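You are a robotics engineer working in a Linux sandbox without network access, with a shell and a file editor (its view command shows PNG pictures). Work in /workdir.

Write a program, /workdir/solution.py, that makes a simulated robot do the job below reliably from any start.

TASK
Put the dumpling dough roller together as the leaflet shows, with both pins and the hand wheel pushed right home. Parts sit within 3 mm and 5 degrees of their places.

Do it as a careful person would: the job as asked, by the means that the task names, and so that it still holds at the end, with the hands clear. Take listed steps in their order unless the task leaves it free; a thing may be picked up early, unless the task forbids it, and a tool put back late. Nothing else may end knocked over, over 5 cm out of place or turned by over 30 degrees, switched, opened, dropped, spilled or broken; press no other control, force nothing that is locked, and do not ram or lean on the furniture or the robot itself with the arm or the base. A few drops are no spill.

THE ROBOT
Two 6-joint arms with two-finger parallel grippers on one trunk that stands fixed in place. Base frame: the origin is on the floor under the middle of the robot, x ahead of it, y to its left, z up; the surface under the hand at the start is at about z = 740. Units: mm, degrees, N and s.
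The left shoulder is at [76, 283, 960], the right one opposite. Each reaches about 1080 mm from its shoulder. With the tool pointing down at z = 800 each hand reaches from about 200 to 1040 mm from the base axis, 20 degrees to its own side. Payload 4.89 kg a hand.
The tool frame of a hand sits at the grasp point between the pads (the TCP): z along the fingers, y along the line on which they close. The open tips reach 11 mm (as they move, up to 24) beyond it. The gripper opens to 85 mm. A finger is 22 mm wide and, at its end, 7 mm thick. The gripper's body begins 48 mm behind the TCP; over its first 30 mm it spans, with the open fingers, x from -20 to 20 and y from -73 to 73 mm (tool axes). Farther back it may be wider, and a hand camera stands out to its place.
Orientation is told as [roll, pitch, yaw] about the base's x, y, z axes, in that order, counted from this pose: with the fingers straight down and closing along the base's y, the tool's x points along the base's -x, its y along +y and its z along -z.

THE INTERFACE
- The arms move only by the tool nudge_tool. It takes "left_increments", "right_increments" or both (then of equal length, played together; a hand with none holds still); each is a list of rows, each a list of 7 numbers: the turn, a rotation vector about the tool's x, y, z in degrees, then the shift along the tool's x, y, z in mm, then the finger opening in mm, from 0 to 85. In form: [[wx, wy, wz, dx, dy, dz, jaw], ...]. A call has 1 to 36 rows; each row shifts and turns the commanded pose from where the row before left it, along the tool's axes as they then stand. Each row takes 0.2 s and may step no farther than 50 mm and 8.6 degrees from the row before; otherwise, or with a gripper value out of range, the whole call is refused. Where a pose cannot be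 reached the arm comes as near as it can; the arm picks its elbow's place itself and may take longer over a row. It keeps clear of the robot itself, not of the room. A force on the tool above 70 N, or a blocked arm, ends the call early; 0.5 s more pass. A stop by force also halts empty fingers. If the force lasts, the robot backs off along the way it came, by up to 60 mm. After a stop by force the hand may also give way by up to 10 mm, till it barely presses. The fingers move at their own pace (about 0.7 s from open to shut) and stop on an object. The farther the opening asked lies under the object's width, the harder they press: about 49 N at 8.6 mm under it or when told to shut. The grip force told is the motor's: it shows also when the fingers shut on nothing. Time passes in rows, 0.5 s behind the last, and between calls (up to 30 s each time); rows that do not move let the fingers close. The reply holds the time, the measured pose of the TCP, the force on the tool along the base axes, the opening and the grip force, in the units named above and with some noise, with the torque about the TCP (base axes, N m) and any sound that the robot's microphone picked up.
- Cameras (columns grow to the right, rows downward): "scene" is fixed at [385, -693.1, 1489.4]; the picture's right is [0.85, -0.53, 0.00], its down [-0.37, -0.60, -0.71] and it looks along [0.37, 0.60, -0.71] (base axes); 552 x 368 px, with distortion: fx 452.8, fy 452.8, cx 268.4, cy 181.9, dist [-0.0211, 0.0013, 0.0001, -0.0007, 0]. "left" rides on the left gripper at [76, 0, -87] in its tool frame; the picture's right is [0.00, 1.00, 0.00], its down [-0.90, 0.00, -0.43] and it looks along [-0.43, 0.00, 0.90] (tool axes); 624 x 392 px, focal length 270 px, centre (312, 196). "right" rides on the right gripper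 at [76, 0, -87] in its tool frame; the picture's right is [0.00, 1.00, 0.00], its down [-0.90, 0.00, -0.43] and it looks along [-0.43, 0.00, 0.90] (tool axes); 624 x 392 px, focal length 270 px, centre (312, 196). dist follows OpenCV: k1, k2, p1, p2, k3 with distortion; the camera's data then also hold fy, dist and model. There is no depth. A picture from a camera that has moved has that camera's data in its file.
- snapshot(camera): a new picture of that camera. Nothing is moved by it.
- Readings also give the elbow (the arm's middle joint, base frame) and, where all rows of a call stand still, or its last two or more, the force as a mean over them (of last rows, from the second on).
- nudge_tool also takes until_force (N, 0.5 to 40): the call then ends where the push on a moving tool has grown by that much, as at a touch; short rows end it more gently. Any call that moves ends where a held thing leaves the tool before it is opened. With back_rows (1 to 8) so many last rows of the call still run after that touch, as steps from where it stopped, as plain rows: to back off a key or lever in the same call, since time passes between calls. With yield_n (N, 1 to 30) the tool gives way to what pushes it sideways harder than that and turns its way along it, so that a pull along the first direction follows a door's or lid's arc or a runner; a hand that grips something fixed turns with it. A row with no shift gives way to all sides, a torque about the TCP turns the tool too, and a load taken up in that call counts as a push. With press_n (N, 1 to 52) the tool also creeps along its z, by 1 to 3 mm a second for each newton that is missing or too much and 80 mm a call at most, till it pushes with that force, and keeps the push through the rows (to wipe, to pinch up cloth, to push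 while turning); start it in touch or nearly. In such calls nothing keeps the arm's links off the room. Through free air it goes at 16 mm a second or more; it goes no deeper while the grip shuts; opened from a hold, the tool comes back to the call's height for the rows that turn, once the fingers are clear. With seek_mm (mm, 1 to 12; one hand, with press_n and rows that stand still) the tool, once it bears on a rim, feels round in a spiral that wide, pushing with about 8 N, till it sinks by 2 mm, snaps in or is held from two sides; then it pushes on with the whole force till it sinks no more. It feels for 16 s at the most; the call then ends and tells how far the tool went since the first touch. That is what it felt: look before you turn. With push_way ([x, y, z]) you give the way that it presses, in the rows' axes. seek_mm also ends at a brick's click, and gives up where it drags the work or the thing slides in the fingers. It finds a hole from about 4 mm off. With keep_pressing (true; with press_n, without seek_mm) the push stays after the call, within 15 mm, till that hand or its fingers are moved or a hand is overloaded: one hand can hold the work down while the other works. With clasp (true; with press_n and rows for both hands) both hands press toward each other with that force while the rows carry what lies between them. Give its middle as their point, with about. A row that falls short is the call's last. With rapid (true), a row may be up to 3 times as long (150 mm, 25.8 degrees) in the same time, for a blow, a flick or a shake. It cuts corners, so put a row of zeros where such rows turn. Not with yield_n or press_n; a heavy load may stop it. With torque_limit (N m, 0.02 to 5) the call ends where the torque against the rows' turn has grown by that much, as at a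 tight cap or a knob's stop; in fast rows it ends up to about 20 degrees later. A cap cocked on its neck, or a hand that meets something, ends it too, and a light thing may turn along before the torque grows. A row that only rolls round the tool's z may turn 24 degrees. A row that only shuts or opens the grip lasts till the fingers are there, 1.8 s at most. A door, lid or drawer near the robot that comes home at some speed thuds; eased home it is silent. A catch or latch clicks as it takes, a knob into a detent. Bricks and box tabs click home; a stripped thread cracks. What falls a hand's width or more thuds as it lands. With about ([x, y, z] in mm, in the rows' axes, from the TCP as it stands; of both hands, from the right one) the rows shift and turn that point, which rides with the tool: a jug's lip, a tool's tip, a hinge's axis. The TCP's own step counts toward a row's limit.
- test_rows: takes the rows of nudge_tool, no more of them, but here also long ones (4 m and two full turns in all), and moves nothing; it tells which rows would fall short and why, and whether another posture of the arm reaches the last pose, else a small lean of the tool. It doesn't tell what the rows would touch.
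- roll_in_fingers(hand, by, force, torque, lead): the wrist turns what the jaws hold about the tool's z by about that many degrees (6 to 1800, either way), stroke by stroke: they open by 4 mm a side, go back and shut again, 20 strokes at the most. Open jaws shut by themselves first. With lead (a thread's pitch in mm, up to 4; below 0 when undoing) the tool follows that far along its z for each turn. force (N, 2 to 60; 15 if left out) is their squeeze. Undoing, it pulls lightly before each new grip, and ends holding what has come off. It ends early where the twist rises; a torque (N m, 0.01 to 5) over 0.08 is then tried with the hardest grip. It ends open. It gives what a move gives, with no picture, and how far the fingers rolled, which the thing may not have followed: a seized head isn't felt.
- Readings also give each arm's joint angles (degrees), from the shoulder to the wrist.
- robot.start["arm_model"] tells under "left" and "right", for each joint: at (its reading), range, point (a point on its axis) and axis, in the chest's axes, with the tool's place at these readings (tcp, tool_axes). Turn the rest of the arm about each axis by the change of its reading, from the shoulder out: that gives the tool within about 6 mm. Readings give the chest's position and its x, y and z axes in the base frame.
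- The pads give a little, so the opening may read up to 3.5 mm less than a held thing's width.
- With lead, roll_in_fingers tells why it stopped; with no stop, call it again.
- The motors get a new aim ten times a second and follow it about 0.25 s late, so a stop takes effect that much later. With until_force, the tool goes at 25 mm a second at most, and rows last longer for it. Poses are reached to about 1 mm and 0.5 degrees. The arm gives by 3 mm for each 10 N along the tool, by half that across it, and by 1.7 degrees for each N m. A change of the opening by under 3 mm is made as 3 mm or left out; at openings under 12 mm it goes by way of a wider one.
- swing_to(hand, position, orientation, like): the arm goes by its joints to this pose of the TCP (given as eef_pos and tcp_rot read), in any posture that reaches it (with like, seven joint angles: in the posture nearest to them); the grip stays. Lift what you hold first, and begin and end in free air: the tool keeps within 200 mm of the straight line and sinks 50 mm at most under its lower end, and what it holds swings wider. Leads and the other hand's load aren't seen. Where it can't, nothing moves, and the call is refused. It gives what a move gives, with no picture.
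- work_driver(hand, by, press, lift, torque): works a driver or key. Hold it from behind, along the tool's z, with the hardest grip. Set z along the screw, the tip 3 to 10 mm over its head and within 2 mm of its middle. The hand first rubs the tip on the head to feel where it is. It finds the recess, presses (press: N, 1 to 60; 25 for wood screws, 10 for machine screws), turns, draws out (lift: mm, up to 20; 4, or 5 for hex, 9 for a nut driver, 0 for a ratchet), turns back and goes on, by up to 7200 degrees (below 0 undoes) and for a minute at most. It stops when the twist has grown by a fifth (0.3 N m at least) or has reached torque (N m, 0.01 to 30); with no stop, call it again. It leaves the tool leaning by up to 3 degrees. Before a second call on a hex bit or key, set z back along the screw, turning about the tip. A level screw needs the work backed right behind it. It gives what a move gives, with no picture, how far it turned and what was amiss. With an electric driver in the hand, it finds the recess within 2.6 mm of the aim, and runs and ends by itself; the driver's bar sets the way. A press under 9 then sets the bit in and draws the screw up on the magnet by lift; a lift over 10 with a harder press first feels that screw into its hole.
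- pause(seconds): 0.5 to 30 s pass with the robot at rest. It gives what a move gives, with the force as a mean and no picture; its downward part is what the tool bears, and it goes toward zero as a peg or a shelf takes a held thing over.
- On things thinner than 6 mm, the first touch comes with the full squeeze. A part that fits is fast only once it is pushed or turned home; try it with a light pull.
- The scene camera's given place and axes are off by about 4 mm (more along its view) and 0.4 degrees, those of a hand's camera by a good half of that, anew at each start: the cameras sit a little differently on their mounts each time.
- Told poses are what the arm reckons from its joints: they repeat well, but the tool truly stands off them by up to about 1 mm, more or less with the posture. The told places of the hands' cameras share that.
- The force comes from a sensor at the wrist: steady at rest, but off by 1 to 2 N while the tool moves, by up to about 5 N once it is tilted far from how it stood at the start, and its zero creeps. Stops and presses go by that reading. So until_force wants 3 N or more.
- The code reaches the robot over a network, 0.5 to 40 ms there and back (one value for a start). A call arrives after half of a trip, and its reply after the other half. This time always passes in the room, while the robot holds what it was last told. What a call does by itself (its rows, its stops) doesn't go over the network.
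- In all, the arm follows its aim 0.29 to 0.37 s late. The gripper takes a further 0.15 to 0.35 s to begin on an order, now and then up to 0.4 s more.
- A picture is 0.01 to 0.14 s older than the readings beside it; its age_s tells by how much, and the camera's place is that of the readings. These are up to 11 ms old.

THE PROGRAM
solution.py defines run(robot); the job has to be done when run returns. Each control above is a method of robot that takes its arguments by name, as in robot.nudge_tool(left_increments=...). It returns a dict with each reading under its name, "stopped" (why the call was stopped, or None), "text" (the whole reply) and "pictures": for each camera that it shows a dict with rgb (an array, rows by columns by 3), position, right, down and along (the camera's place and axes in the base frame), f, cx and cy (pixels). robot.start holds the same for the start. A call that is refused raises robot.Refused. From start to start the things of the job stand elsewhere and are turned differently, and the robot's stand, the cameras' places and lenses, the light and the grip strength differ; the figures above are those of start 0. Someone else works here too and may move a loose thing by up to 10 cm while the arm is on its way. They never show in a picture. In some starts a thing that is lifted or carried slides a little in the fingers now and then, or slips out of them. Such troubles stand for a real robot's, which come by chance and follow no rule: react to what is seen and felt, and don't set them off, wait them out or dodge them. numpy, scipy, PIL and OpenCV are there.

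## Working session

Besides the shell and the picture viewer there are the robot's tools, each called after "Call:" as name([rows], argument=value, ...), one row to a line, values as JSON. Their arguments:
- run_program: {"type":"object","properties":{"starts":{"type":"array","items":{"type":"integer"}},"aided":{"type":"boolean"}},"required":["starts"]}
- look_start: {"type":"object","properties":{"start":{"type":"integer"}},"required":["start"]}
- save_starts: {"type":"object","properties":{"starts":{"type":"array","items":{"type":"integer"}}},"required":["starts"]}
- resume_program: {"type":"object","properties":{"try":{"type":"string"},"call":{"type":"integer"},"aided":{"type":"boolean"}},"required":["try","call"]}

Start 0 reads:
time: 0.0
left_eef_pos: [614.5, 348.1, 1044.6]
left_tcp_rot: [0.0, 0.0, 0.0]
left_wrist_force: [0.0, 0.0, 0.0]
left_torque: [0.0, 0.0, 0.0]
left_width: 85.3
left_gripper_force: 0.0
left_joint angles: [-6.5, 8.4, 0.0, 95.4, 103.9, 90.0, -6.5]
left_elbow: [123.0, 419.9, 1380.0]
right_eef_pos: [591.8, -97.2, 1047.0]
right_tcp_rot: [0.0, 0.0, 0.0]
right_wrist_force: [0.0, 0.0, 0.0]
right_torque: [0.0, 0.0, 0.0]
right_width: 85.3
right_gripper_force: 0.1
right_joint angles: [18.8, 16.9, 0.0, 84.6, 101.4, 90.0, 18.8]
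right_elbow: [174.1, -374.0, 1366.9]
chest position: [0.1, 0.1, 959.9]
chest axes: [[1.0, 0.0, 0.0], [0.0, 1.0, 0.0], [0.0, 0.0, 1.0]]
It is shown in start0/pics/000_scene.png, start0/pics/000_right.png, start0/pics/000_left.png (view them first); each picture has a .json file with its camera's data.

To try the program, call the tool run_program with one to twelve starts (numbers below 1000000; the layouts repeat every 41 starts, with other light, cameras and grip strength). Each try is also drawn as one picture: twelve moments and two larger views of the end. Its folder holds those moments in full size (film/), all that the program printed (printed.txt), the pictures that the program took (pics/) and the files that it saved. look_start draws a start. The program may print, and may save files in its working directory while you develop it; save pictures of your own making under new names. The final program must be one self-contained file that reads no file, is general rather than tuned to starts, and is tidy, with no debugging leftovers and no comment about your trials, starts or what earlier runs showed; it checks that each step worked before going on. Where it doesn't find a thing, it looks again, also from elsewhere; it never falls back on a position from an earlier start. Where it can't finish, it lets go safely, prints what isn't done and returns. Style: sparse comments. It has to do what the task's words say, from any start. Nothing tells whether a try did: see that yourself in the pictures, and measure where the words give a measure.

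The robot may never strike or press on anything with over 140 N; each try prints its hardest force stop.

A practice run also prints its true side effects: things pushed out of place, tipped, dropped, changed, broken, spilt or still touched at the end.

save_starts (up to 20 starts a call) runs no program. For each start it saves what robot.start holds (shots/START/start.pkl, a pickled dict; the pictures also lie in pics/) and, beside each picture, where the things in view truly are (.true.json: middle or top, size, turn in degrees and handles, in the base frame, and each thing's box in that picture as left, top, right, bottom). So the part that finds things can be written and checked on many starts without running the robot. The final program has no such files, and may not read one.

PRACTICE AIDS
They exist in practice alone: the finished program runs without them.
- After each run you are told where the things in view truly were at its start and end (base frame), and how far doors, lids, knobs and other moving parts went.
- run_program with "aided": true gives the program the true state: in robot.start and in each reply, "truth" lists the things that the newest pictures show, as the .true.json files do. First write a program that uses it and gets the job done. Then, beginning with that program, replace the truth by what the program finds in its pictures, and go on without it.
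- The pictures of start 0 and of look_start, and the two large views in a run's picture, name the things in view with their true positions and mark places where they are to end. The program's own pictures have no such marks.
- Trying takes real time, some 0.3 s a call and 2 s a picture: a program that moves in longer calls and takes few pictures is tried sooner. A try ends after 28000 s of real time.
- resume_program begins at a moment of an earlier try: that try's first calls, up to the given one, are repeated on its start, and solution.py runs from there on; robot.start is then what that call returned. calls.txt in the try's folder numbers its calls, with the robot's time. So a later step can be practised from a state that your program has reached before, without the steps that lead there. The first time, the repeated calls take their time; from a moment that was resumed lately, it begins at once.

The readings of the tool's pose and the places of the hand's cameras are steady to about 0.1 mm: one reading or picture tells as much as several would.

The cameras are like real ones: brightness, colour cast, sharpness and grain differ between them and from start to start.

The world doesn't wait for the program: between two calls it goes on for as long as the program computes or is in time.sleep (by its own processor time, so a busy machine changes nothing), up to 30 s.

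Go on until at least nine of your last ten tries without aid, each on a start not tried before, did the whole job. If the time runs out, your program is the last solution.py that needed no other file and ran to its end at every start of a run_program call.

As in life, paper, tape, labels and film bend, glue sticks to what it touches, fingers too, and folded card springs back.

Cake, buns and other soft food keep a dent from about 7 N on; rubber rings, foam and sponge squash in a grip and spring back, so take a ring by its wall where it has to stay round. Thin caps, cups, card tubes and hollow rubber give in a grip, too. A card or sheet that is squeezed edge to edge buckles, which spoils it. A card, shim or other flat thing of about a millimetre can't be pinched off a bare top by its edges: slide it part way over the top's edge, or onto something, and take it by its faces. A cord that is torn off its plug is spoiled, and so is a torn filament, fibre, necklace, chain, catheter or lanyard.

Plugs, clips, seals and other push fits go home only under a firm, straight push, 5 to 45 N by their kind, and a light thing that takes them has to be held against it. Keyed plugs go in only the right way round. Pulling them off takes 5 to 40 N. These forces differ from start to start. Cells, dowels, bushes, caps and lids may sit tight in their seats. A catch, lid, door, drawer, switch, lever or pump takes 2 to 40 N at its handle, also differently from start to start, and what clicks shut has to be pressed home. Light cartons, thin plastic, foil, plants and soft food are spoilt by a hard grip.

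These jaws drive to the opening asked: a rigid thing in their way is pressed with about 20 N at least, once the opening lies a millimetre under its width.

```bash
cd /workdir; ls -laR . | head -50; for f in start0/pics/*.json; do echo $f; cat $f; echo; done; nproc; python3 -V
```

```text
.:
total 16
drwxr-xr-x  4 agent agent 4096 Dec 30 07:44 .
drwxr-xr-x 22 root  root  4096 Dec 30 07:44 ..
drwxr-xr-x  2 agent agent 4096 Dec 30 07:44 pics
drwxr-xr-x  3 agent agent 4096 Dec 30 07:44 start0

./pics:
total 8
drwxr-xr-x 2 agent agent 4096 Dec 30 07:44 .
drwxr-xr-x 4 agent agent 4096 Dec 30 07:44 ..

./start0:
total 12
drwxr-xr-x 3 agent agent 4096 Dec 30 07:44 .
drwxr-xr-x 4 agent agent 4096 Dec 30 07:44 ..
drwxr-xr-x 2 agent agent 4096 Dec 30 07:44 pics

./start0/pics:
total 1016
drwxr-xr-x 2 agent agent   4096 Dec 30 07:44 .
drwxr-xr-x 3 agent agent   4096 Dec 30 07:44 ..
-rw-r--r-- 1 agent agent    193 Jan  1  1970 000_left.json
-rw-r--r-- 1 agent agent 374595 Jan  1  1970 000_left.png
-rw-r--r-- 1 agent agent    194 Jan  1  1970 000_right.json
-rw-r--r-- 1 agent agent 333898 Jan  1  1970 000_right.png
-rw-r--r-- 1 agent agent    275 Jan  1  1970 000_scene.json
-rw-r--r-- 1 agent agent 304438 Jan  1  1970 000_scene.png
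start0/pics/000_left.json
{"position": [537.8, 347.9, 1130.2], "right": [-0.001, 1.0, -0.002], "down": [0.9025, 0.0017, 0.4307], "along": [0.4307, -0.0014, -0.9025], "f": 270.5, "cx": 312.0, "cy": 196.0, "age_s": 0.045}
start0/pics/000_right.json
{"position": [516.0, -97.6, 1133.3], "right": [-0.0008, 1.0, -0.0018], "down": [0.9027, 0.0015, 0.4303], "along": [0.4303, -0.0013, -0.9027], "f": 270.5, "cx": 312.0, "cy": 196.0, "age_s": 0.03}
start0/pics/000_scene.json
{"position": [385.0, -693.1, 1489.4], "right": [0.8497, -0.5272, 0.0], "down": [-0.3731, -0.6013, -0.7066], "along": [0.3725, 0.6004, -0.7076], "f": 452.8, "cx": 268.4, "cy": 181.9, "fy": 452.8, "dist": [-0.0211, 0.0013, 0.0001, -0.0007, 0], "model": "radial", "age_s": 0.03}
2
Python 3.13.15
```

View /workdir/start0/pics/000_scene.png

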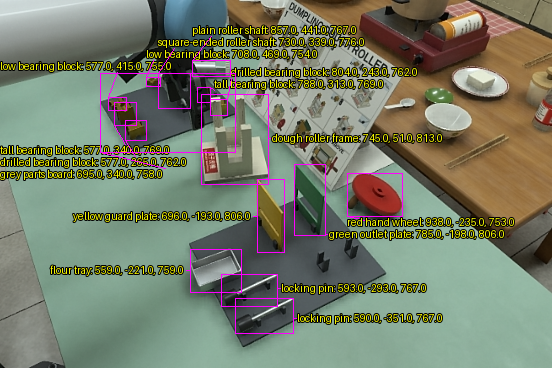

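View /workdir/start0/pics/000_right.png

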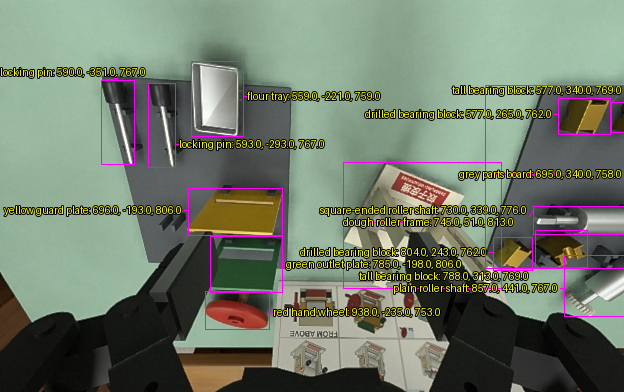

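View /workdir/start0/pics/000_left.png

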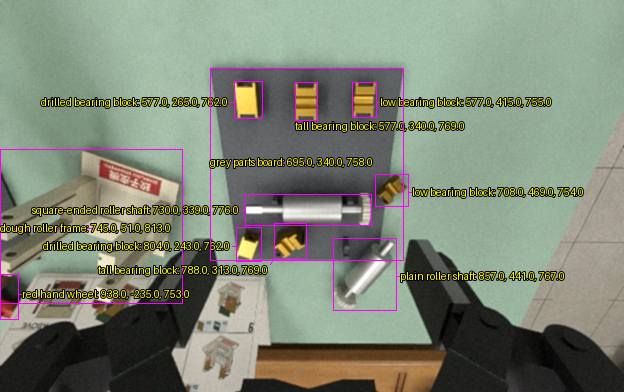

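Call:
save_starts(starts=[0,1,2,3,4,5,6,7,8,9,10,11,12,13,14,15,16,17,18,19])

```text
shots/0: start.pkl, pics/000_scene.true.json, pics/000_right.true.json, pics/000_left.true.json
shots/1: start.pkl, pics/000_scene.true.json, pics/000_right.true.json, pics/000_left.true.json
shots/2: start.pkl, pics/000_scene.true.json, pics/000_right.true.json, pics/000_left.true.json
shots/3: start.pkl, pics/000_scene.true.json, pics/000_right.true.json, pics/000_left.true.json
shots/4: start.pkl, pics/000_scene.true.json, pics/000_right.true.json, pics/000_left.true.json
shots/5: start.pkl, pics/000_scene.true.json, pics/000_right.true.json, pics/000_left.true.json
shots/6: start.pkl, pics/000_scene.true.json, pics/000_right.true.json, pics/000_left.true.json
shots/7: start.pkl, pics/000_scene.true.json, pics/000_right.true.json, pics/000_left.true.json
shots/8: start.pkl, pics/000_scene.true.json, pics/000_right.true.json, pics/000_left.true.json
shots/9: start.pkl, pics/000_scene.true.json, pics/000_right.true.json, pics/000_left.true.json
shots/10: start.pkl, pics/000_scene.true.json, pics/000_right.true.json, pics/000_left.true.json
shots/11: start.pkl, pics/000_scene.true.json, pics/000_right.true.json, pics/000_left.true.json
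shots/12: start.pkl, pics/000_scene.true.json, pics/000_right.true.json, pics/000_left.true.json
shots/13: start.pkl, pics/000_scene.true.json, pics/000_right.true.json, pics/000_left.true.json
shots/14: start.pkl, pics/000_scene.true.json, pics/000_right.true.json, pics/000_left.true.json
shots/15: start.pkl, pics/000_scene.true.json, pics/000_right.true.json, pics/000_left.true.json
shots/16: start.pkl, pics/000_scene.true.json, pics/000_right.true.json, pics/000_left.true.json
shots/17: start.pkl, pics/000_scene.true.json, pics/000_right.true.json, pics/000_left.true.json
shots/18: start.pkl, pics/000_scene.true.json, pics/000_right.true.json, pics/000_left.true.json
shots/19: start.pkl, pics/000_scene.true.json, pics/000_right.true.json, pics/000_left.true.json
```

Call:
look_start(start=1)

```text
time: 0.0
left_eef_pos: [562.5, 494.4, 1114.1]
left_tcp_rot: [0.0, 0.1, 0.0]
left_wrist_force: [0.0, 0.0, 0.0]
left_torque: [0.0, 0.0, 0.0]
left_width: 85.2
left_gripper_force: 0.0
left_joint angles: [-23.7, -0.1, 0.0, 94.3, 94.2, 90.0, -23.7]
left_elbow: [61.8, 413.0, 1385.1]
right_eef_pos: [551.0, -102.6, 1054.8]
right_tcp_rot: [0.0, 0.0, 0.0]
right_wrist_force: [0.0, 0.0, 0.0]
right_torque: [0.0, 0.0, 0.0]
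right_width: 85.2
right_gripper_force: 0.1
right_joint angles: [19.6, 11.6, 0.0, 90.1, 101.7, 90.0, 19.6]
right_elbow: [138.1, -385.0, 1376.1]
chest position: [-0.2, -0.1, 960.0]
chest axes: [[1.0, 0.0, 0.0], [0.0, 1.0, 0.0], [0.0, 0.0, 1.0]]
pictures: runs/002_start1/pics/000_scene.png, runs/002_start1/pics/000_right.png, runs/002_start1/pics/000_left.png
```

```bash
cd /workdir; ls shots/0 shots/0/pics; cat shots/0/pics/000_scene.true.json; echo; python3 -c "
import pickle
d=pickle.load(open('shots/0/start.pkl','rb'))
for k,v in d.items():
    if k=='pictures':
        for c,p in v.items(): print(c,{a:(b if a!='rgb' else b.shape) for a,b in p.items()})
    else: print(k,repr(v))
"
```

```text
shots/0:
pics
start.pkl

shots/0/pics:
000_left.json
000_left.png
000_left.true.json
000_right.json
000_right.png
000_right.true.json
000_scene.json
000_scene.png
000_scene.true.json
{"time_s": 0.0, "things": [{"name": "dough roller frame", "centre": [745.0, 51.0, 813.0], "size": [140.0, 150.0, 147.0], "yaw": -112.0, "tilt": 0, "foot_top_z": [740.0, 887.0], "box": [201, 94, 268, 184]}, {"name": "low bearing block", "centre": [577.0, 415.0, 755.0], "size": [25.0, 42.0, 16.0], "yaw": -90.0, "tilt": 0, "foot_top_z": [747.0, 763.0], "box": [108, 97, 126, 110]}, {"name": "tall bearing block", "centre": [577.0, 340.0, 769.0], "size": [25.0, 42.0, 44.0], "yaw": -90.0, "tilt": 0, "foot_top_z": [747.0, 791.0], "box": [114, 102, 136, 125]}, {"name": "drilled bearing block", "centre": [577.0, 265.0, 762.0], "size": [25.0, 42.0, 30.0], "yaw": -90.0, "tilt": 0, "foot_top_z": [747.0, 777.0], "box": [125, 120, 146, 140]}, {"name": "locking pin", "centre": [593.0, -293.0, 767.0], "size": [24.0, 109.0, 24.0], "yaw": -93.0, "tilt": 0, "foot_top_z": [755.0, 779.0], "box": [221, 274, 277, 306]}, {"name":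 "low bearing block", "centre": [708.0, 469.0, 754.0], "size": [25.0, 42.0, 16.0], "yaw": 40.0, "tilt": 16, "foot_top_z": [740.0, 769.0], "box": [146, 77, 160, 86]}, {"name": "tall bearing block", "centre": [788.0, 313.0, 769.0], "size": [25.0, 42.0, 44.0], "yaw": 35.0, "tilt": 0, "foot_top_z": [747.0, 791.0], "box": [197, 87, 210, 102]}, {"name": "drilled bearing block", "centre": [804.0, 243.0, 762.0], "size": [25.0, 42.0, 30.0], "yaw": 69.0, "tilt": 0, "foot_top_z": [747.0, 777.0], "box": [210, 99, 227, 115]}, {"name": "locking pin", "centre": [590.0, -351.0, 767.0], "size": [24.0, 109.0, 24.0], "yaw": -93.0, "tilt": 0, "foot_top_z": [755.0, 779.0], "box": [235, 298, 293, 333]}, {"name": "square-ended roller shaft", "centre": [730.0, 339.0, 776.0], "size": [182.0, 43.0, 43.0], "yaw": -90.0, "tilt": 0, "foot_top_z": [754.0, 797.0], "box": [158, 73, 190, 108]}, {"name": "plain roller shaft", "centre": [857.0, 441.0, 767.0], "size": [152.0, 43.0, 43.0], "yaw": 153.0, "tilt": 5, "foot_top_z": [739.0, 795.0], "box": [192, 60, 230, 76]}, {"name": "red hand wheel", "centre": [938.0, -235.0, 753.0], "size": [62.0, 119.0, 119.0], "yaw": 161.0, "tilt": 114, "foot_top_z": [700.0, 806.0], "box": [347, 173, 402, 216]}, {"name": "flour tray", "centre": [559.0, -221.0, 759.0], "size": [85.0, 58.0, 24.0], "yaw": -7.0, "tilt": 0, "foot_top_z": [747.0, 771.0], "box": [190, 249, 241, 292]}, {"name": "yellow guard plate", "centre": [696.0, -193.0, 806.0], "size": [100.0, 4.0, 118.0], "yaw": -93.0, "tilt": 0, "foot_top_z": [747.0, 865.0], "box": [257, 179, 284, 252]}, {"name": "green outlet plate", "centre": [785.0, -198.0, 806.0], "size": [100.0, 4.0, 118.0], "yaw": -93.0, "tilt": 0, "foot_top_z": [747.0, 865.0], "box": [294, 164, 325, 235]}, {"name": "grey parts board", "centre": [695.0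, 340.0, 758.0], "size": [250.0, 310.0, 37.0], "yaw": -90.0, "tilt": 0, "foot_top_z": [740.0, 777.0], "box": [100, 73, 235, 152]}]}
stopped None
text 'time: 0.0\nleft_eef_pos: [614.5, 348.1, 1044.6]\nleft_tcp_rot: [0.0, 0.0, 0.0]\nleft_wrist_force: [0.0, 0.0, 0.0]\nleft_torque: [0.0, 0.0, 0.0]\nleft_width: 85.3\nleft_gripper_force: 0.0\nleft_joint angles: [-6.5, 8.4, 0.0, 95.4, 103.9, 90.0, -6.5]\nleft_elbow: [123.0, 419.9, 1380.0]\nright_eef_pos: [591.8, -97.2, 1047.0]\nright_tcp_rot: [0.0, 0.0, 0.0]\nright_wrist_force: [0.0, 0.0, 0.0]\nright_torque: [0.0, 0.0, 0.0]\nright_width: 85.3\nright_gripper_force: 0.1\nright_joint angles: [18.8, 16.9, 0.0, 84.6, 101.4, 90.0, 18.8]\nright_elbow: [174.1, -374.0, 1366.9]\nchest position: [0.1, 0.1, 959.9]\nchest axes: [[1.0, 0.0, 0.0], [0.0, 1.0, 0.0], [0.0, 0.0, 1.0]]'
time 0.0
left_eef_pos [614.5, 348.1, 1044.6]
left_tcp_rot [0.0, 0.0, 0.0]
left_wrist_force [0.0, 0.0, 0.0]
left_torque [0.0, 0.0, 0.0]
left_width 85.3
left_gripper_force 0.0
left_joint angles [-6.5, 8.4, 0.0, 95.4, 103.9, 90.0, -6.5]
left_elbow [123.0, 419.9, 1380.0]
right_eef_pos [591.8, -97.2, 1047.0]
right_tcp_rot [0.0, 0.0, 0.0]
right_wrist_force [0.0, 0.0, 0.0]
right_torque [0.0, 0.0, 0.0]
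right_width 85.3
right_gripper_force 0.1
right_joint angles [18.8, 16.9, 0.0, 84.6, 101.4, 90.0, 18.8]
right_elbow [174.1, -374.0, 1366.9]
chest position [0.1, 0.1, 959.9]
chest axes [[1.0, 0.0, 0.0], [0.0, 1.0, 0.0], [0.0, 0.0, 1.0]]
scene {'position': array([ 385. , -693.1, 1489.4]), 'right': array([ 0.8497, -0.5272,  0.    ]), 'down': array([-0.3731, -0.6013, -0.7066]), 'along': array([ 0.3725,  0.6004, -0.7076]), 'f': 452.8, 'cx': 268.4, 'cy': 181.9, 'fy': 452.8, 'dist': array([-0.0211,  0.0013,  0.0001, -0.0007,  0.    ]), 'model': 'radial', 'age_s': 0.03, 'rgb': (368, 552, 3)}
right {'position': array([ 516. ,  -97.6, 1133.3]), 'right': array([-8.0e-04,  1.0e+00, -1.8e-03]), 'down': array([0.9027, 0.0015, 0.4303]), 'along': array([ 0.4303, -0.0013, -0.9027]), 'f': 270.5, 'cx': 312.0, 'cy': 196.0, 'age_s': 0.03, 'rgb': (392, 624, 3)}
left {'position': array([ 537.8,  347.9, 1130.2]), 'right': array([-0.001,  1.   , -0.002]), 'down': array([0.9025, 0.0017, 0.4307]), 'along': array([ 0.4307, -0.0014, -0.9025]), 'f': 270.5, 'cx': 312.0, 'cy': 196.0, 'age_s': 0.045, 'rgb': (392, 624, 3)}
arm_model {'left': {'at': [-6.48, 8.42, 0.0, 95.42, 103.87, 89.97, -6.45], 'range': [[-170.0, 170.0], [-95.0, 112.0], [0.0, 0.0], [2.0, 164.0], [-66.0, 273.0], [-170.0, 170.0], [-175.0, 175.0]], 'point': [[60.0, 420.0, 0.0], [75.6, 282.9, 0.0], [75.6, 282.9, 0.0], [122.6, 420.1, 420.4], [500.8, 463.0, 326.6], [515.1, 336.8, 326.6], [614.5, 348.1, 226.7]], 'axis': [[0.0, 0.0, -1.0], [-0.1128, 0.9936, 0.0], [0.0, 0.0, 0.0], [-0.1128, 0.9936, 0.0], [0.1128, -0.9936, 0.0], [0.9936, 0.1128, 0.0005], [-0.0005, 0.0004, 1.0]], 'slides': [False, False, False, False, False, False, False], 'tcp': [614.6, 348.0, 84.6], 'tool_axes': [[-1.0, -0.0004, -0.0005], [-0.0004, 1.0, -0.0004], [0.0005, -0.0004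, -1.0]]}, 'right': {'at': [18.81, 16.85, 0.0, 84.55, 101.41, 89.99, 18.81], 'range': [[-170.0, 170.0], [-95.0, 112.0], [0.0, 0.0], [2.0, 164.0], [-66.0, 273.0], [-170.0, 170.0], [-175.0, 175.0]], 'point': [[60.0, -420.0, 0.0], [15.5, -289.4, 0.0], [15.5, -289.4, 0.0], [174.4, -373.6, 406.7], [538.1, -249.7, 329.2], [497.2, -129.5, 329.2], [591.8, -97.2, 229.3]], 'axis': [[0.0, 0.0, 1.0], [-0.3225, 0.9466, 0.0], [0.0, 0.0, 0.0], [-0.3225, 0.9466, 0.0], [0.3225, -0.9466, 0.0], [-0.9466, -0.3225, -0.0001], [0.0, 0.0002, -1.0]], 'slides': [False, False, False, False, False, False, False], 'tcp': [591.8, -97.2, 87.2], 'tool_axes': [[-1.0, -0.0001, 0.0], [-0.0001, 1.0, 0.0002], [0.0, 0.0002, -1.0]]}}
```

View /workdir/runs/002_start1/pics/000_scene.png

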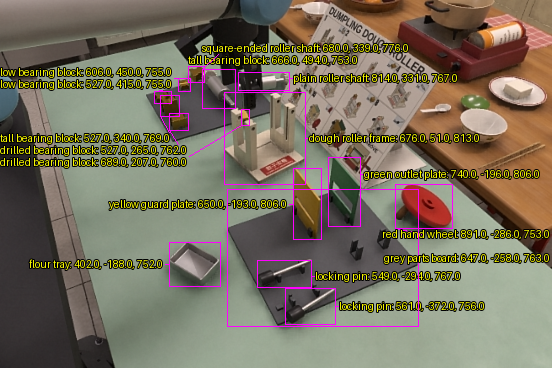

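Call:
save_starts(starts=[20,21,22,23,24,25,26,27,28,29,30,31,32,33,34,35,36,37,38,39])

```text
shots/20: start.pkl, pics/000_scene.true.json, pics/000_right.true.json, pics/000_left.true.json
shots/21: start.pkl, pics/000_scene.true.json, pics/000_right.true.json, pics/000_left.true.json
shots/22: start.pkl, pics/000_scene.true.json, pics/000_right.true.json, pics/000_left.true.json
shots/23: start.pkl, pics/000_scene.true.json, pics/000_right.true.json, pics/000_left.true.json
shots/24: start.pkl, pics/000_scene.true.json, pics/000_right.true.json, pics/000_left.true.json
shots/25: start.pkl, pics/000_scene.true.json, pics/000_right.true.json, pics/000_left.true.json
shots/26: start.pkl, pics/000_scene.true.json, pics/000_right.true.json, pics/000_left.true.json
shots/27: start.pkl, pics/000_scene.true.json, pics/000_right.true.json, pics/000_left.true.json
shots/28: start.pkl, pics/000_scene.true.json, pics/000_right.true.json, pics/000_left.true.json
shots/29: start.pkl, pics/000_scene.true.json, pics/000_right.true.json, pics/000_left.true.json
shots/30: start.pkl, pics/000_scene.true.json, pics/000_right.true.json, pics/000_left.true.json
shots/31: start.pkl, pics/000_scene.true.json, pics/000_right.true.json, pics/000_left.true.json
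shots/32: start.pkl, pics/000_scene.true.json, pics/000_right.true.json, pics/000_left.true.json
shots/33: start.pkl, pics/000_scene.true.json, pics/000_right.true.json, pics/000_left.true.json
shots/34: start.pkl, pics/000_scene.true.json, pics/000_right.true.json, pics/000_left.true.json
shots/35: start.pkl, pics/000_scene.true.json, pics/000_right.true.json, pics/000_left.true.json
shots/36: start.pkl, pics/000_scene.true.json, pics/000_right.true.json, pics/000_left.true.json
shots/37: start.pkl, pics/000_scene.true.json, pics/000_right.true.json, pics/000_left.true.json
shots/38: start.pkl, pics/000_scene.true.json, pics/000_right.true.json, pics/000_left.true.json
shots/39: start.pkl, pics/000_scene.true.json, pics/000_right.true.json, pics/000_left.true.json
```

Call:
save_starts(starts=[40,41,42,43])

```text
shots/40: start.pkl, pics/000_scene.true.json, pics/000_right.true.json, pics/000_left.true.json
shots/41: start.pkl, pics/000_scene.true.json, pics/000_right.true.json, pics/000_left.true.json
shots/42: start.pkl, pics/000_scene.true.json, pics/000_right.true.json, pics/000_left.true.json
shots/43: start.pkl, pics/000_scene.true.json, pics/000_right.true.json, pics/000_left.true.json
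```

```bash
cd /workdir; mkdir -p dev; cat > dev/tab.py <<'E'
import json,sys,collections
D=collections.defaultdict(list)
for s in range(44):
    seen=[]
    for c in ['scene','left','right']:
        for t in json.load(open(f'shots/{s}/pics/000_{c}.true.json'))['things']:
            k=(t['name'],tuple(t['centre']))
            if k in seen: continue
            seen.append(k)
            D[t['name']].append((s,t['centre'],t['size'],t['yaw'],t['tilt'],t['foot_top_z'],{a:b for a,b in t.items() if a not in('name','centre','size','yaw','tilt','foot_top_z','box')}))
for n in D:
    if len(sys.argv)>1 and not any(a in n for a in sys.argv[1:]): continue
    print(n)
    for r in D[n]: print('  ',*r)
print(list(D))
E
python3 dev/tab.py frame wheel board
```

```text
dough roller frame
   0 [745.0, 51.0, 813.0] [140.0, 150.0, 147.0] -112.0 0 [740.0, 887.0] {}
   1 [676.0, 51.0, 813.0] [140.0, 150.0, 147.0] 9.0 0 [740.0, 887.0] {}
   2 [810.0, 31.0, 813.0] [140.0, 150.0, 147.0] 91.0 0 [740.0, 887.0] {}
   3 [750.0, -53.0, 813.0] [140.0, 150.0, 147.0] -67.0 0 [740.0, 887.0] {}
   4 [798.0, -36.0, 813.0] [140.0, 150.0, 147.0] -88.0 0 [740.0, 887.0] {}
   5 [819.0, -33.0, 813.0] [140.0, 150.0, 147.0] -107.0 0 [740.0, 887.0] {}
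   6 [691.0, -98.0, 813.0] [140.0, 150.0, 147.0] -169.0 0 [740.0, 887.0] {}
   7 [703.0, -105.0, 813.0] [140.0, 150.0, 147.0] -75.0 0 [740.0, 887.0] {}
   8 [688.0, -85.0, 813.0] [140.0, 150.0, 147.0] -48.0 0 [740.0, 887.0] {}
   9 [790.0, 73.0, 813.0] [140.0, 150.0, 147.0] -61.0 0 [740.0, 887.0] {}
   10 [763.0, -146.0, 813.0] [140.0, 150.0, 147.0] 14.0 0 [740.0, 887.0] {}
   11 [854.0, -97.0, 813.0] [140.0, 150.0, 147.0] -19.0 0 [740.0, 887.0] {}
   12 [687.0, -73.0, 813.0] [140.0, 150.0, 147.0] -170.0 0 [740.0, 887.0] {}
   13 [896.0, -83.0, 813.0] [140.0, 150.0, 147.0] 116.0 0 [740.0, 887.0] {}
   14 [799.0, -16.0, 813.0] [140.0, 150.0, 147.0] -93.0 0 [740.0, 887.0] {}
   15 [790.0, 9.0, 813.0] [140.0, 150.0, 147.0] -162.0 0 [740.0, 887.0] {}
   16 [797.0, -60.0, 813.0] [140.0, 150.0, 147.0] -116.0 0 [740.0, 887.0] {}
   17 [808.0, -29.0, 813.0] [140.0, 150.0, 147.0] 160.0 0 [740.0, 887.0] {}
   18 [742.0, 90.0, 813.0] [140.0, 150.0, 147.0] 95.0 0 [740.0, 887.0] {}
   19 [763.0, 13.0, 813.0] [140.0, 150.0, 147.0] -77.0 0 [740.0, 887.0] {}
   20 [833.0, -14.0, 813.0] [140.0, 150.0, 147.0] -74.0 0 [740.0, 887.0] {}
   21 [807.0, -32.0, 813.0] [140.0, 150.0, 147.0] 33.0 0 [740.0, 887.0] {}
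   22 [710.0, -66.0, 813.0] [140.0, 150.0, 147.0] -16.0 0 [740.0, 887.0] {}
   23 [664.0, 44.0, 813.0] [140.0, 150.0, 147.0] -89.0 0 [740.0, 887.0] {}
   24 [671.0, 68.0, 813.0] [140.0, 150.0, 147.0] 10.0 0 [740.0, 887.0] {}
   25 [749.0, -43.0, 813.0] [140.0, 150.0, 147.0] -57.0 0 [740.0, 887.0] {}
   26 [670.0, -44.0, 813.0] [140.0, 150.0, 147.0] -90.0 0 [740.0, 887.0] {}
   27 [745.0, -50.0, 813.0] [140.0, 150.0, 147.0] -90.0 0 [740.0, 887.0] {}
   28 [758.0, -27.0, 813.0] [140.0, 150.0, 147.0] -93.0 0 [740.0, 887.0] {}
   29 [702.0, 26.0, 813.0] [140.0, 150.0, 147.0] -84.0 0 [740.0, 887.0] {}
   30 [762.0, 26.0, 813.0] [140.0, 150.0, 147.0] -85.0 0 [740.0, 887.0] {}
   31 [731.0, -140.0, 813.0] [140.0, 150.0, 147.0] 91.0 0 [740.0, 887.0] {}
   32 [750.0, -51.0, 813.0] [140.0, 150.0, 147.0] 107.0 0 [740.0, 887.0] {}
   33 [805.0, -23.0, 813.0] [140.0, 150.0, 147.0] -88.0 0 [740.0, 887.0] {}
   34 [645.0, -100.0, 813.0] [140.0, 150.0, 147.0] -90.0 0 [740.0, 887.0] {}
   35 [854.0, -175.0, 813.0] [140.0, 150.0, 147.0] -95.0 0 [740.0, 887.0] {}
   36 [795.0, 0.0, 813.0] [140.0, 150.0, 147.0] -90.0 0 [740.0, 887.0] {}
   37 [845.0, -50.0, 813.0] [140.0, 150.0, 147.0] -90.0 0 [740.0, 887.0] {}
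   38 [743.0, 12.0, 813.0] [140.0, 150.0, 147.0] 160.0 0 [740.0, 887.0] {}
   39 [746.0, -23.0, 813.0] [140.0, 150.0, 147.0] 12.0 0 [740.0, 887.0] {}
   40 [697.0, 38.0, 813.0] [140.0, 150.0, 147.0] -90.0 0 [740.0, 887.0] {}
   41 [745.0, 51.0, 813.0] [140.0, 150.0, 147.0] -112.0 0 [740.0, 887.0] {}
   42 [676.0, 51.0, 813.0] [140.0, 150.0, 147.0] 9.0 0 [740.0, 887.0] {}
   43 [810.0, 31.0, 813.0] [140.0, 150.0, 147.0] 91.0 0 [740.0, 887.0] {}
red hand wheel
   0 [938.0, -235.0, 753.0] [62.0, 119.0, 119.0] 161.0 114 [700.0, 806.0] {}
   1 [891.0, -286.0, 753.0] [62.0, 119.0, 119.0] 162.0 114 [700.0, 806.0] {}
   2 [947.0, -336.0, 796.0] [62.0, 119.0, 119.0] -1.0 11 [732.0, 860.0] {}
   3 [944.0, -377.0, 753.0] [62.0, 119.0, 119.0] -175.0 114 [700.0, 806.0] {}
   4 [864.0, -379.0, 806.0] [62.0, 119.0, 119.0] -89.0 0 [747.0, 866.0] {}
   5 [1048.0, -392.0, 753.0] [62.0, 119.0, 119.0] 167.0 114 [700.0, 806.0] {}
   6 [732.0, -529.0, 806.0] [62.0, 119.0, 119.0] -92.0 0 [747.0, 866.0] {}
   7 [701.0, -455.0, 806.0] [62.0, 119.0, 119.0] -61.0 0 [747.0, 866.0] {}
   8 [730.0, -414.0, 806.0] [62.0, 119.0, 119.0] -90.0 0 [747.0, 866.0] {}
   9 [1001.0, -286.0, 771.0] [62.0, 119.0, 119.0] -162.0 90 [740.0, 802.0] {}
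   10 [780.0, -464.0, 806.0] [62.0, 119.0, 119.0] -90.0 0 [747.0, 866.0] {}
   11 [880.0, -464.0, 806.0] [62.0, 119.0, 119.0] -90.0 0 [747.0, 866.0] {}
   12 [730.0, -427.0, 806.0] [62.0, 119.0, 119.0] -92.0 0 [747.0, 866.0] {}
   13 [986.0, -407.0, 806.0] [62.0, 119.0, 119.0] 67.0 0 [747.0, 866.0] {}
   14 [874.0, -389.0, 806.0] [62.0, 119.0, 119.0] -90.0 0 [747.0, 866.0] {}
   15 [757.0, -335.0, 806.0] [62.0, 119.0, 119.0] 9.0 0 [747.0, 866.0] {}
   16 [830.0, -435.0, 806.0] [62.0, 119.0, 119.0] -92.0 0 [747.0, 866.0] {}
   17 [987.0, -264.0, 753.0] [62.0, 119.0, 119.0] -137.0 114 [700.0, 806.0] {}
   18 [780.0, -314.0, 806.0] [62.0, 119.0, 119.0] -90.0 0 [747.0, 866.0] {}
   19 [852.0, -319.0, 806.0] [62.0, 119.0, 119.0] 7.0 0 [747.0, 866.0] {}
   20 [844.0, -370.0, 806.0] [62.0, 119.0, 119.0] -22.0 0 [747.0, 866.0] {}
   21 [912.0, -363.0, 799.0] [62.0, 119.0, 119.0] 152.0 0 [740.0, 859.0] {}
   22 [723.0, -469.0, 806.0] [62.0, 119.0, 119.0] -94.0 0 [747.0, 866.0] {}
   23 [891.0, -239.0, 753.0] [62.0, 119.0, 119.0] 133.0 114 [700.0, 806.0] {}
   24 [730.0, -264.0, 806.0] [62.0, 119.0, 119.0] -90.0 0 [747.0, 866.0] {}
   25 [780.0, -408.0, 806.0] [62.0, 119.0, 119.0] -91.0 0 [747.0, 866.0] {}
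   26 [803.0, -467.0, 806.0] [62.0, 119.0, 119.0] -44.0 0 [747.0, 866.0] {}
   27 [798.0, -439.0, 806.0] [62.0, 119.0, 119.0] -88.0 0 [747.0, 866.0] {}
   28 [950.0, -534.0, 753.0] [62.0, 119.0, 119.0] 172.0 114 [700.0, 806.0] {}
   29 [859.0, -322.0, 806.0] [62.0, 119.0, 119.0] 8.0 0 [747.0, 866.0] {}
   30 [974.0, -269.0, 771.0] [62.0, 119.0, 119.0] -149.0 90 [740.0, 802.0] {}
   31 [858.0, -402.0, 806.0] [62.0, 119.0, 119.0] 18.0 0 [747.0, 866.0] {}
   32 [780.0, -414.0, 806.0] [62.0, 119.0, 119.0] -90.0 0 [747.0, 866.0] {}
   33 [866.0, -427.0, 806.0] [62.0, 119.0, 119.0] -7.0 0 [747.0, 866.0] {}
   34 [726.0, -439.0, 806.0] [62.0, 119.0, 119.0] -99.0 0 [747.0, 866.0] {}
   35 [913.0, -529.0, 806.0] [62.0, 119.0, 119.0] -89.0 0 [747.0, 866.0] {}
   36 [847.0, -383.0, 806.0] [62.0, 119.0, 119.0] -90.0 0 [747.0, 866.0] {}
   37 [930.0, -414.0, 806.0] [62.0, 119.0, 119.0] -90.0 0 [747.0, 866.0] {}
   38 [772.0, -407.0, 806.0] [62.0, 119.0, 119.0] -93.0 0 [747.0, 866.0] {}
   39 [777.0, -377.0, 806.0] [62.0, 119.0, 119.0] -90.0 0 [747.0, 866.0] {}
   40 [804.0, -344.0, 806.0] [62.0, 119.0, 119.0] -103.0 0 [747.0, 866.0] {}
   41 [938.0, -235.0, 753.0] [62.0, 119.0, 119.0] 161.0 114 [700.0, 806.0] {}
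   42 [891.0, -286.0, 753.0] [62.0, 119.0, 119.0] 162.0 114 [700.0, 806.0] {}
   43 [947.0, -336.0, 796.0] [62.0, 119.0, 119.0] -1.0 11 [732.0, 860.0] {}
grey parts board
   0 [695.0, 340.0, 758.0] [250.0, 310.0, 37.0] -90.0 0 [740.0, 777.0] {}
   1 [647.0, -258.0, 763.0] [250.0, 310.0, 47.0] -92.0 0 [740.0, 787.0] {}
   2 [745.0, 340.0, 758.0] [250.0, 310.0, 37.0] -90.0 0 [740.0, 777.0] {}
   3 [695.0, 240.0, 758.0] [250.0, 310.0, 37.0] -90.0 0 [740.0, 777.0] {}
   4 [777.0, -306.0, 763.0] [250.0, 310.0, 47.0] -89.0 0 [740.0, 787.0] {}
   5 [795.0, 290.0, 758.0] [250.0, 310.0, 37.0] -90.0 0 [740.0, 777.0] {}
   6 [645.0, 140.0, 758.0] [250.0, 310.0, 37.0] -90.0 0 [740.0, 777.0] {}
   7 [645.0, 240.0, 758.0] [250.0, 310.0, 37.0] -90.0 0 [740.0, 777.0] {}
   8 [645.0, -340.0, 763.0] [250.0, 310.0, 47.0] -90.0 0 [740.0, 787.0] {}
   9 [745.0, 390.0, 758.0] [250.0, 310.0, 37.0] -90.0 0 [740.0, 777.0] {}
   10 [695.0, 190.0, 758.0] [250.0, 310.0, 37.0] -90.0 0 [740.0, 777.0] {}
   11 [795.0, -390.0, 763.0] [250.0, 310.0, 47.0] -90.0 0 [740.0, 787.0] {}
   12 [645.0, 240.0, 758.0] [250.0, 310.0, 37.0] -90.0 0 [740.0, 777.0] {}
   13 [851.0, 233.0, 758.0] [250.0, 310.0, 37.0] -90.0 0 [740.0, 777.0] {}
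   14 [795.0, 290.0, 758.0] [250.0, 310.0, 37.0] -90.0 0 [740.0, 777.0] {}
   15 [745.0, -240.0, 763.0] [250.0, 310.0, 47.0] -90.0 0 [740.0, 787.0] {}
   16 [748.0, -359.0, 763.0] [250.0, 310.0, 47.0] -92.0 0 [740.0, 787.0] {}
   17 [745.0, 290.0, 758.0] [250.0, 310.0, 37.0] -90.0 0 [740.0, 777.0] {}
   18 [695.0, 340.0, 758.0] [250.0, 310.0, 37.0] -90.0 0 [740.0, 777.0] {}
   19 [745.0, -240.0, 763.0] [250.0, 310.0, 47.0] -90.0 0 [740.0, 787.0] {}
   20 [795.0, 290.0, 758.0] [250.0, 310.0, 37.0] -90.0 0 [740.0, 777.0] {}
   21 [745.0, -340.0, 763.0] [250.0, 310.0, 47.0] -90.0 0 [740.0, 787.0] {}
   22 [645.0, 240.0, 758.0] [250.0, 310.0, 37.0] -90.0 0 [740.0, 777.0] {}
   23 [645.0, 390.0, 758.0] [250.0, 310.0, 37.0] -90.0 0 [740.0, 777.0] {}
   24 [645.0, 390.0, 758.0] [250.0, 310.0, 37.0] -90.0 0 [740.0, 777.0] {}
   25 [695.0, 290.0, 758.0] [250.0, 310.0, 37.0] -90.0 0 [740.0, 777.0] {}
   26 [652.0, -388.0, 763.0] [250.0, 310.0, 47.0] -90.0 0 [740.0, 787.0] {}
   27 [745.0, -340.0, 763.0] [250.0, 310.0, 47.0] -90.0 0 [740.0, 787.0] {}
   28 [695.0, 240.0, 758.0] [250.0, 310.0, 37.0] -90.0 0 [740.0, 777.0] {}
   29 [695.0, 340.0, 758.0] [250.0, 310.0, 37.0] -90.0 0 [740.0, 777.0] {}
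   30 [745.0, 340.0, 758.0] [250.0, 310.0, 37.0] -90.0 0 [740.0, 777.0] {}
   31 [695.0, -390.0, 763.0] [250.0, 310.0, 47.0] -90.0 0 [740.0, 787.0] {}
   32 [695.0, 240.0, 758.0] [250.0, 310.0, 37.0] -90.0 0 [740.0, 777.0] {}
   33 [795.0, 290.0, 758.0] [250.0, 310.0, 37.0] -90.0 0 [740.0, 777.0] {}
   34 [645.0, 190.0, 758.0] [250.0, 310.0, 37.0] -90.0 0 [740.0, 777.0] {}
   35 [826.0, -456.0, 763.0] [250.0, 310.0, 47.0] -89.0 0 [740.0, 787.0] {}
   36 [795.0, 290.0, 758.0] [250.0, 310.0, 37.0] -90.0 0 [740.0, 777.0] {}
   37 [845.0, 240.0, 758.0] [250.0, 310.0, 37.0] -90.0 0 [740.0, 777.0] {}
   38 [695.0, 290.0, 758.0] [250.0, 310.0, 37.0] -90.0 0 [740.0, 777.0] {}
   39 [698.0, 287.0, 758.0] [250.0, 310.0, 37.0] -91.0 0 [740.0, 777.0] {}
   40 [695.0, -247.0, 763.0] [250.0, 310.0, 47.0] -90.0 0 [740.0, 787.0] {}
   41 [692.0, -258.0, 763.0] [250.0, 310.0, 47.0] -93.0 0 [740.0, 787.0] {}
   42 [645.0, 340.0, 758.0] [250.0, 310.0, 37.0] -90.0 0 [740.0, 777.0] {}
   43 [745.0, -240.0, 763.0] [250.0, 310.0, 47.0] -90.0 0 [740.0, 787.0] {}
['dough roller frame', 'low bearing block', 'tall bearing block', 'drilled bearing block', 'locking pin', 'square-ended roller shaft', 'plain roller shaft', 'red hand wheel', 'flour tray', 'yellow guard plate', 'green outlet plate', 'grey parts board']
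```

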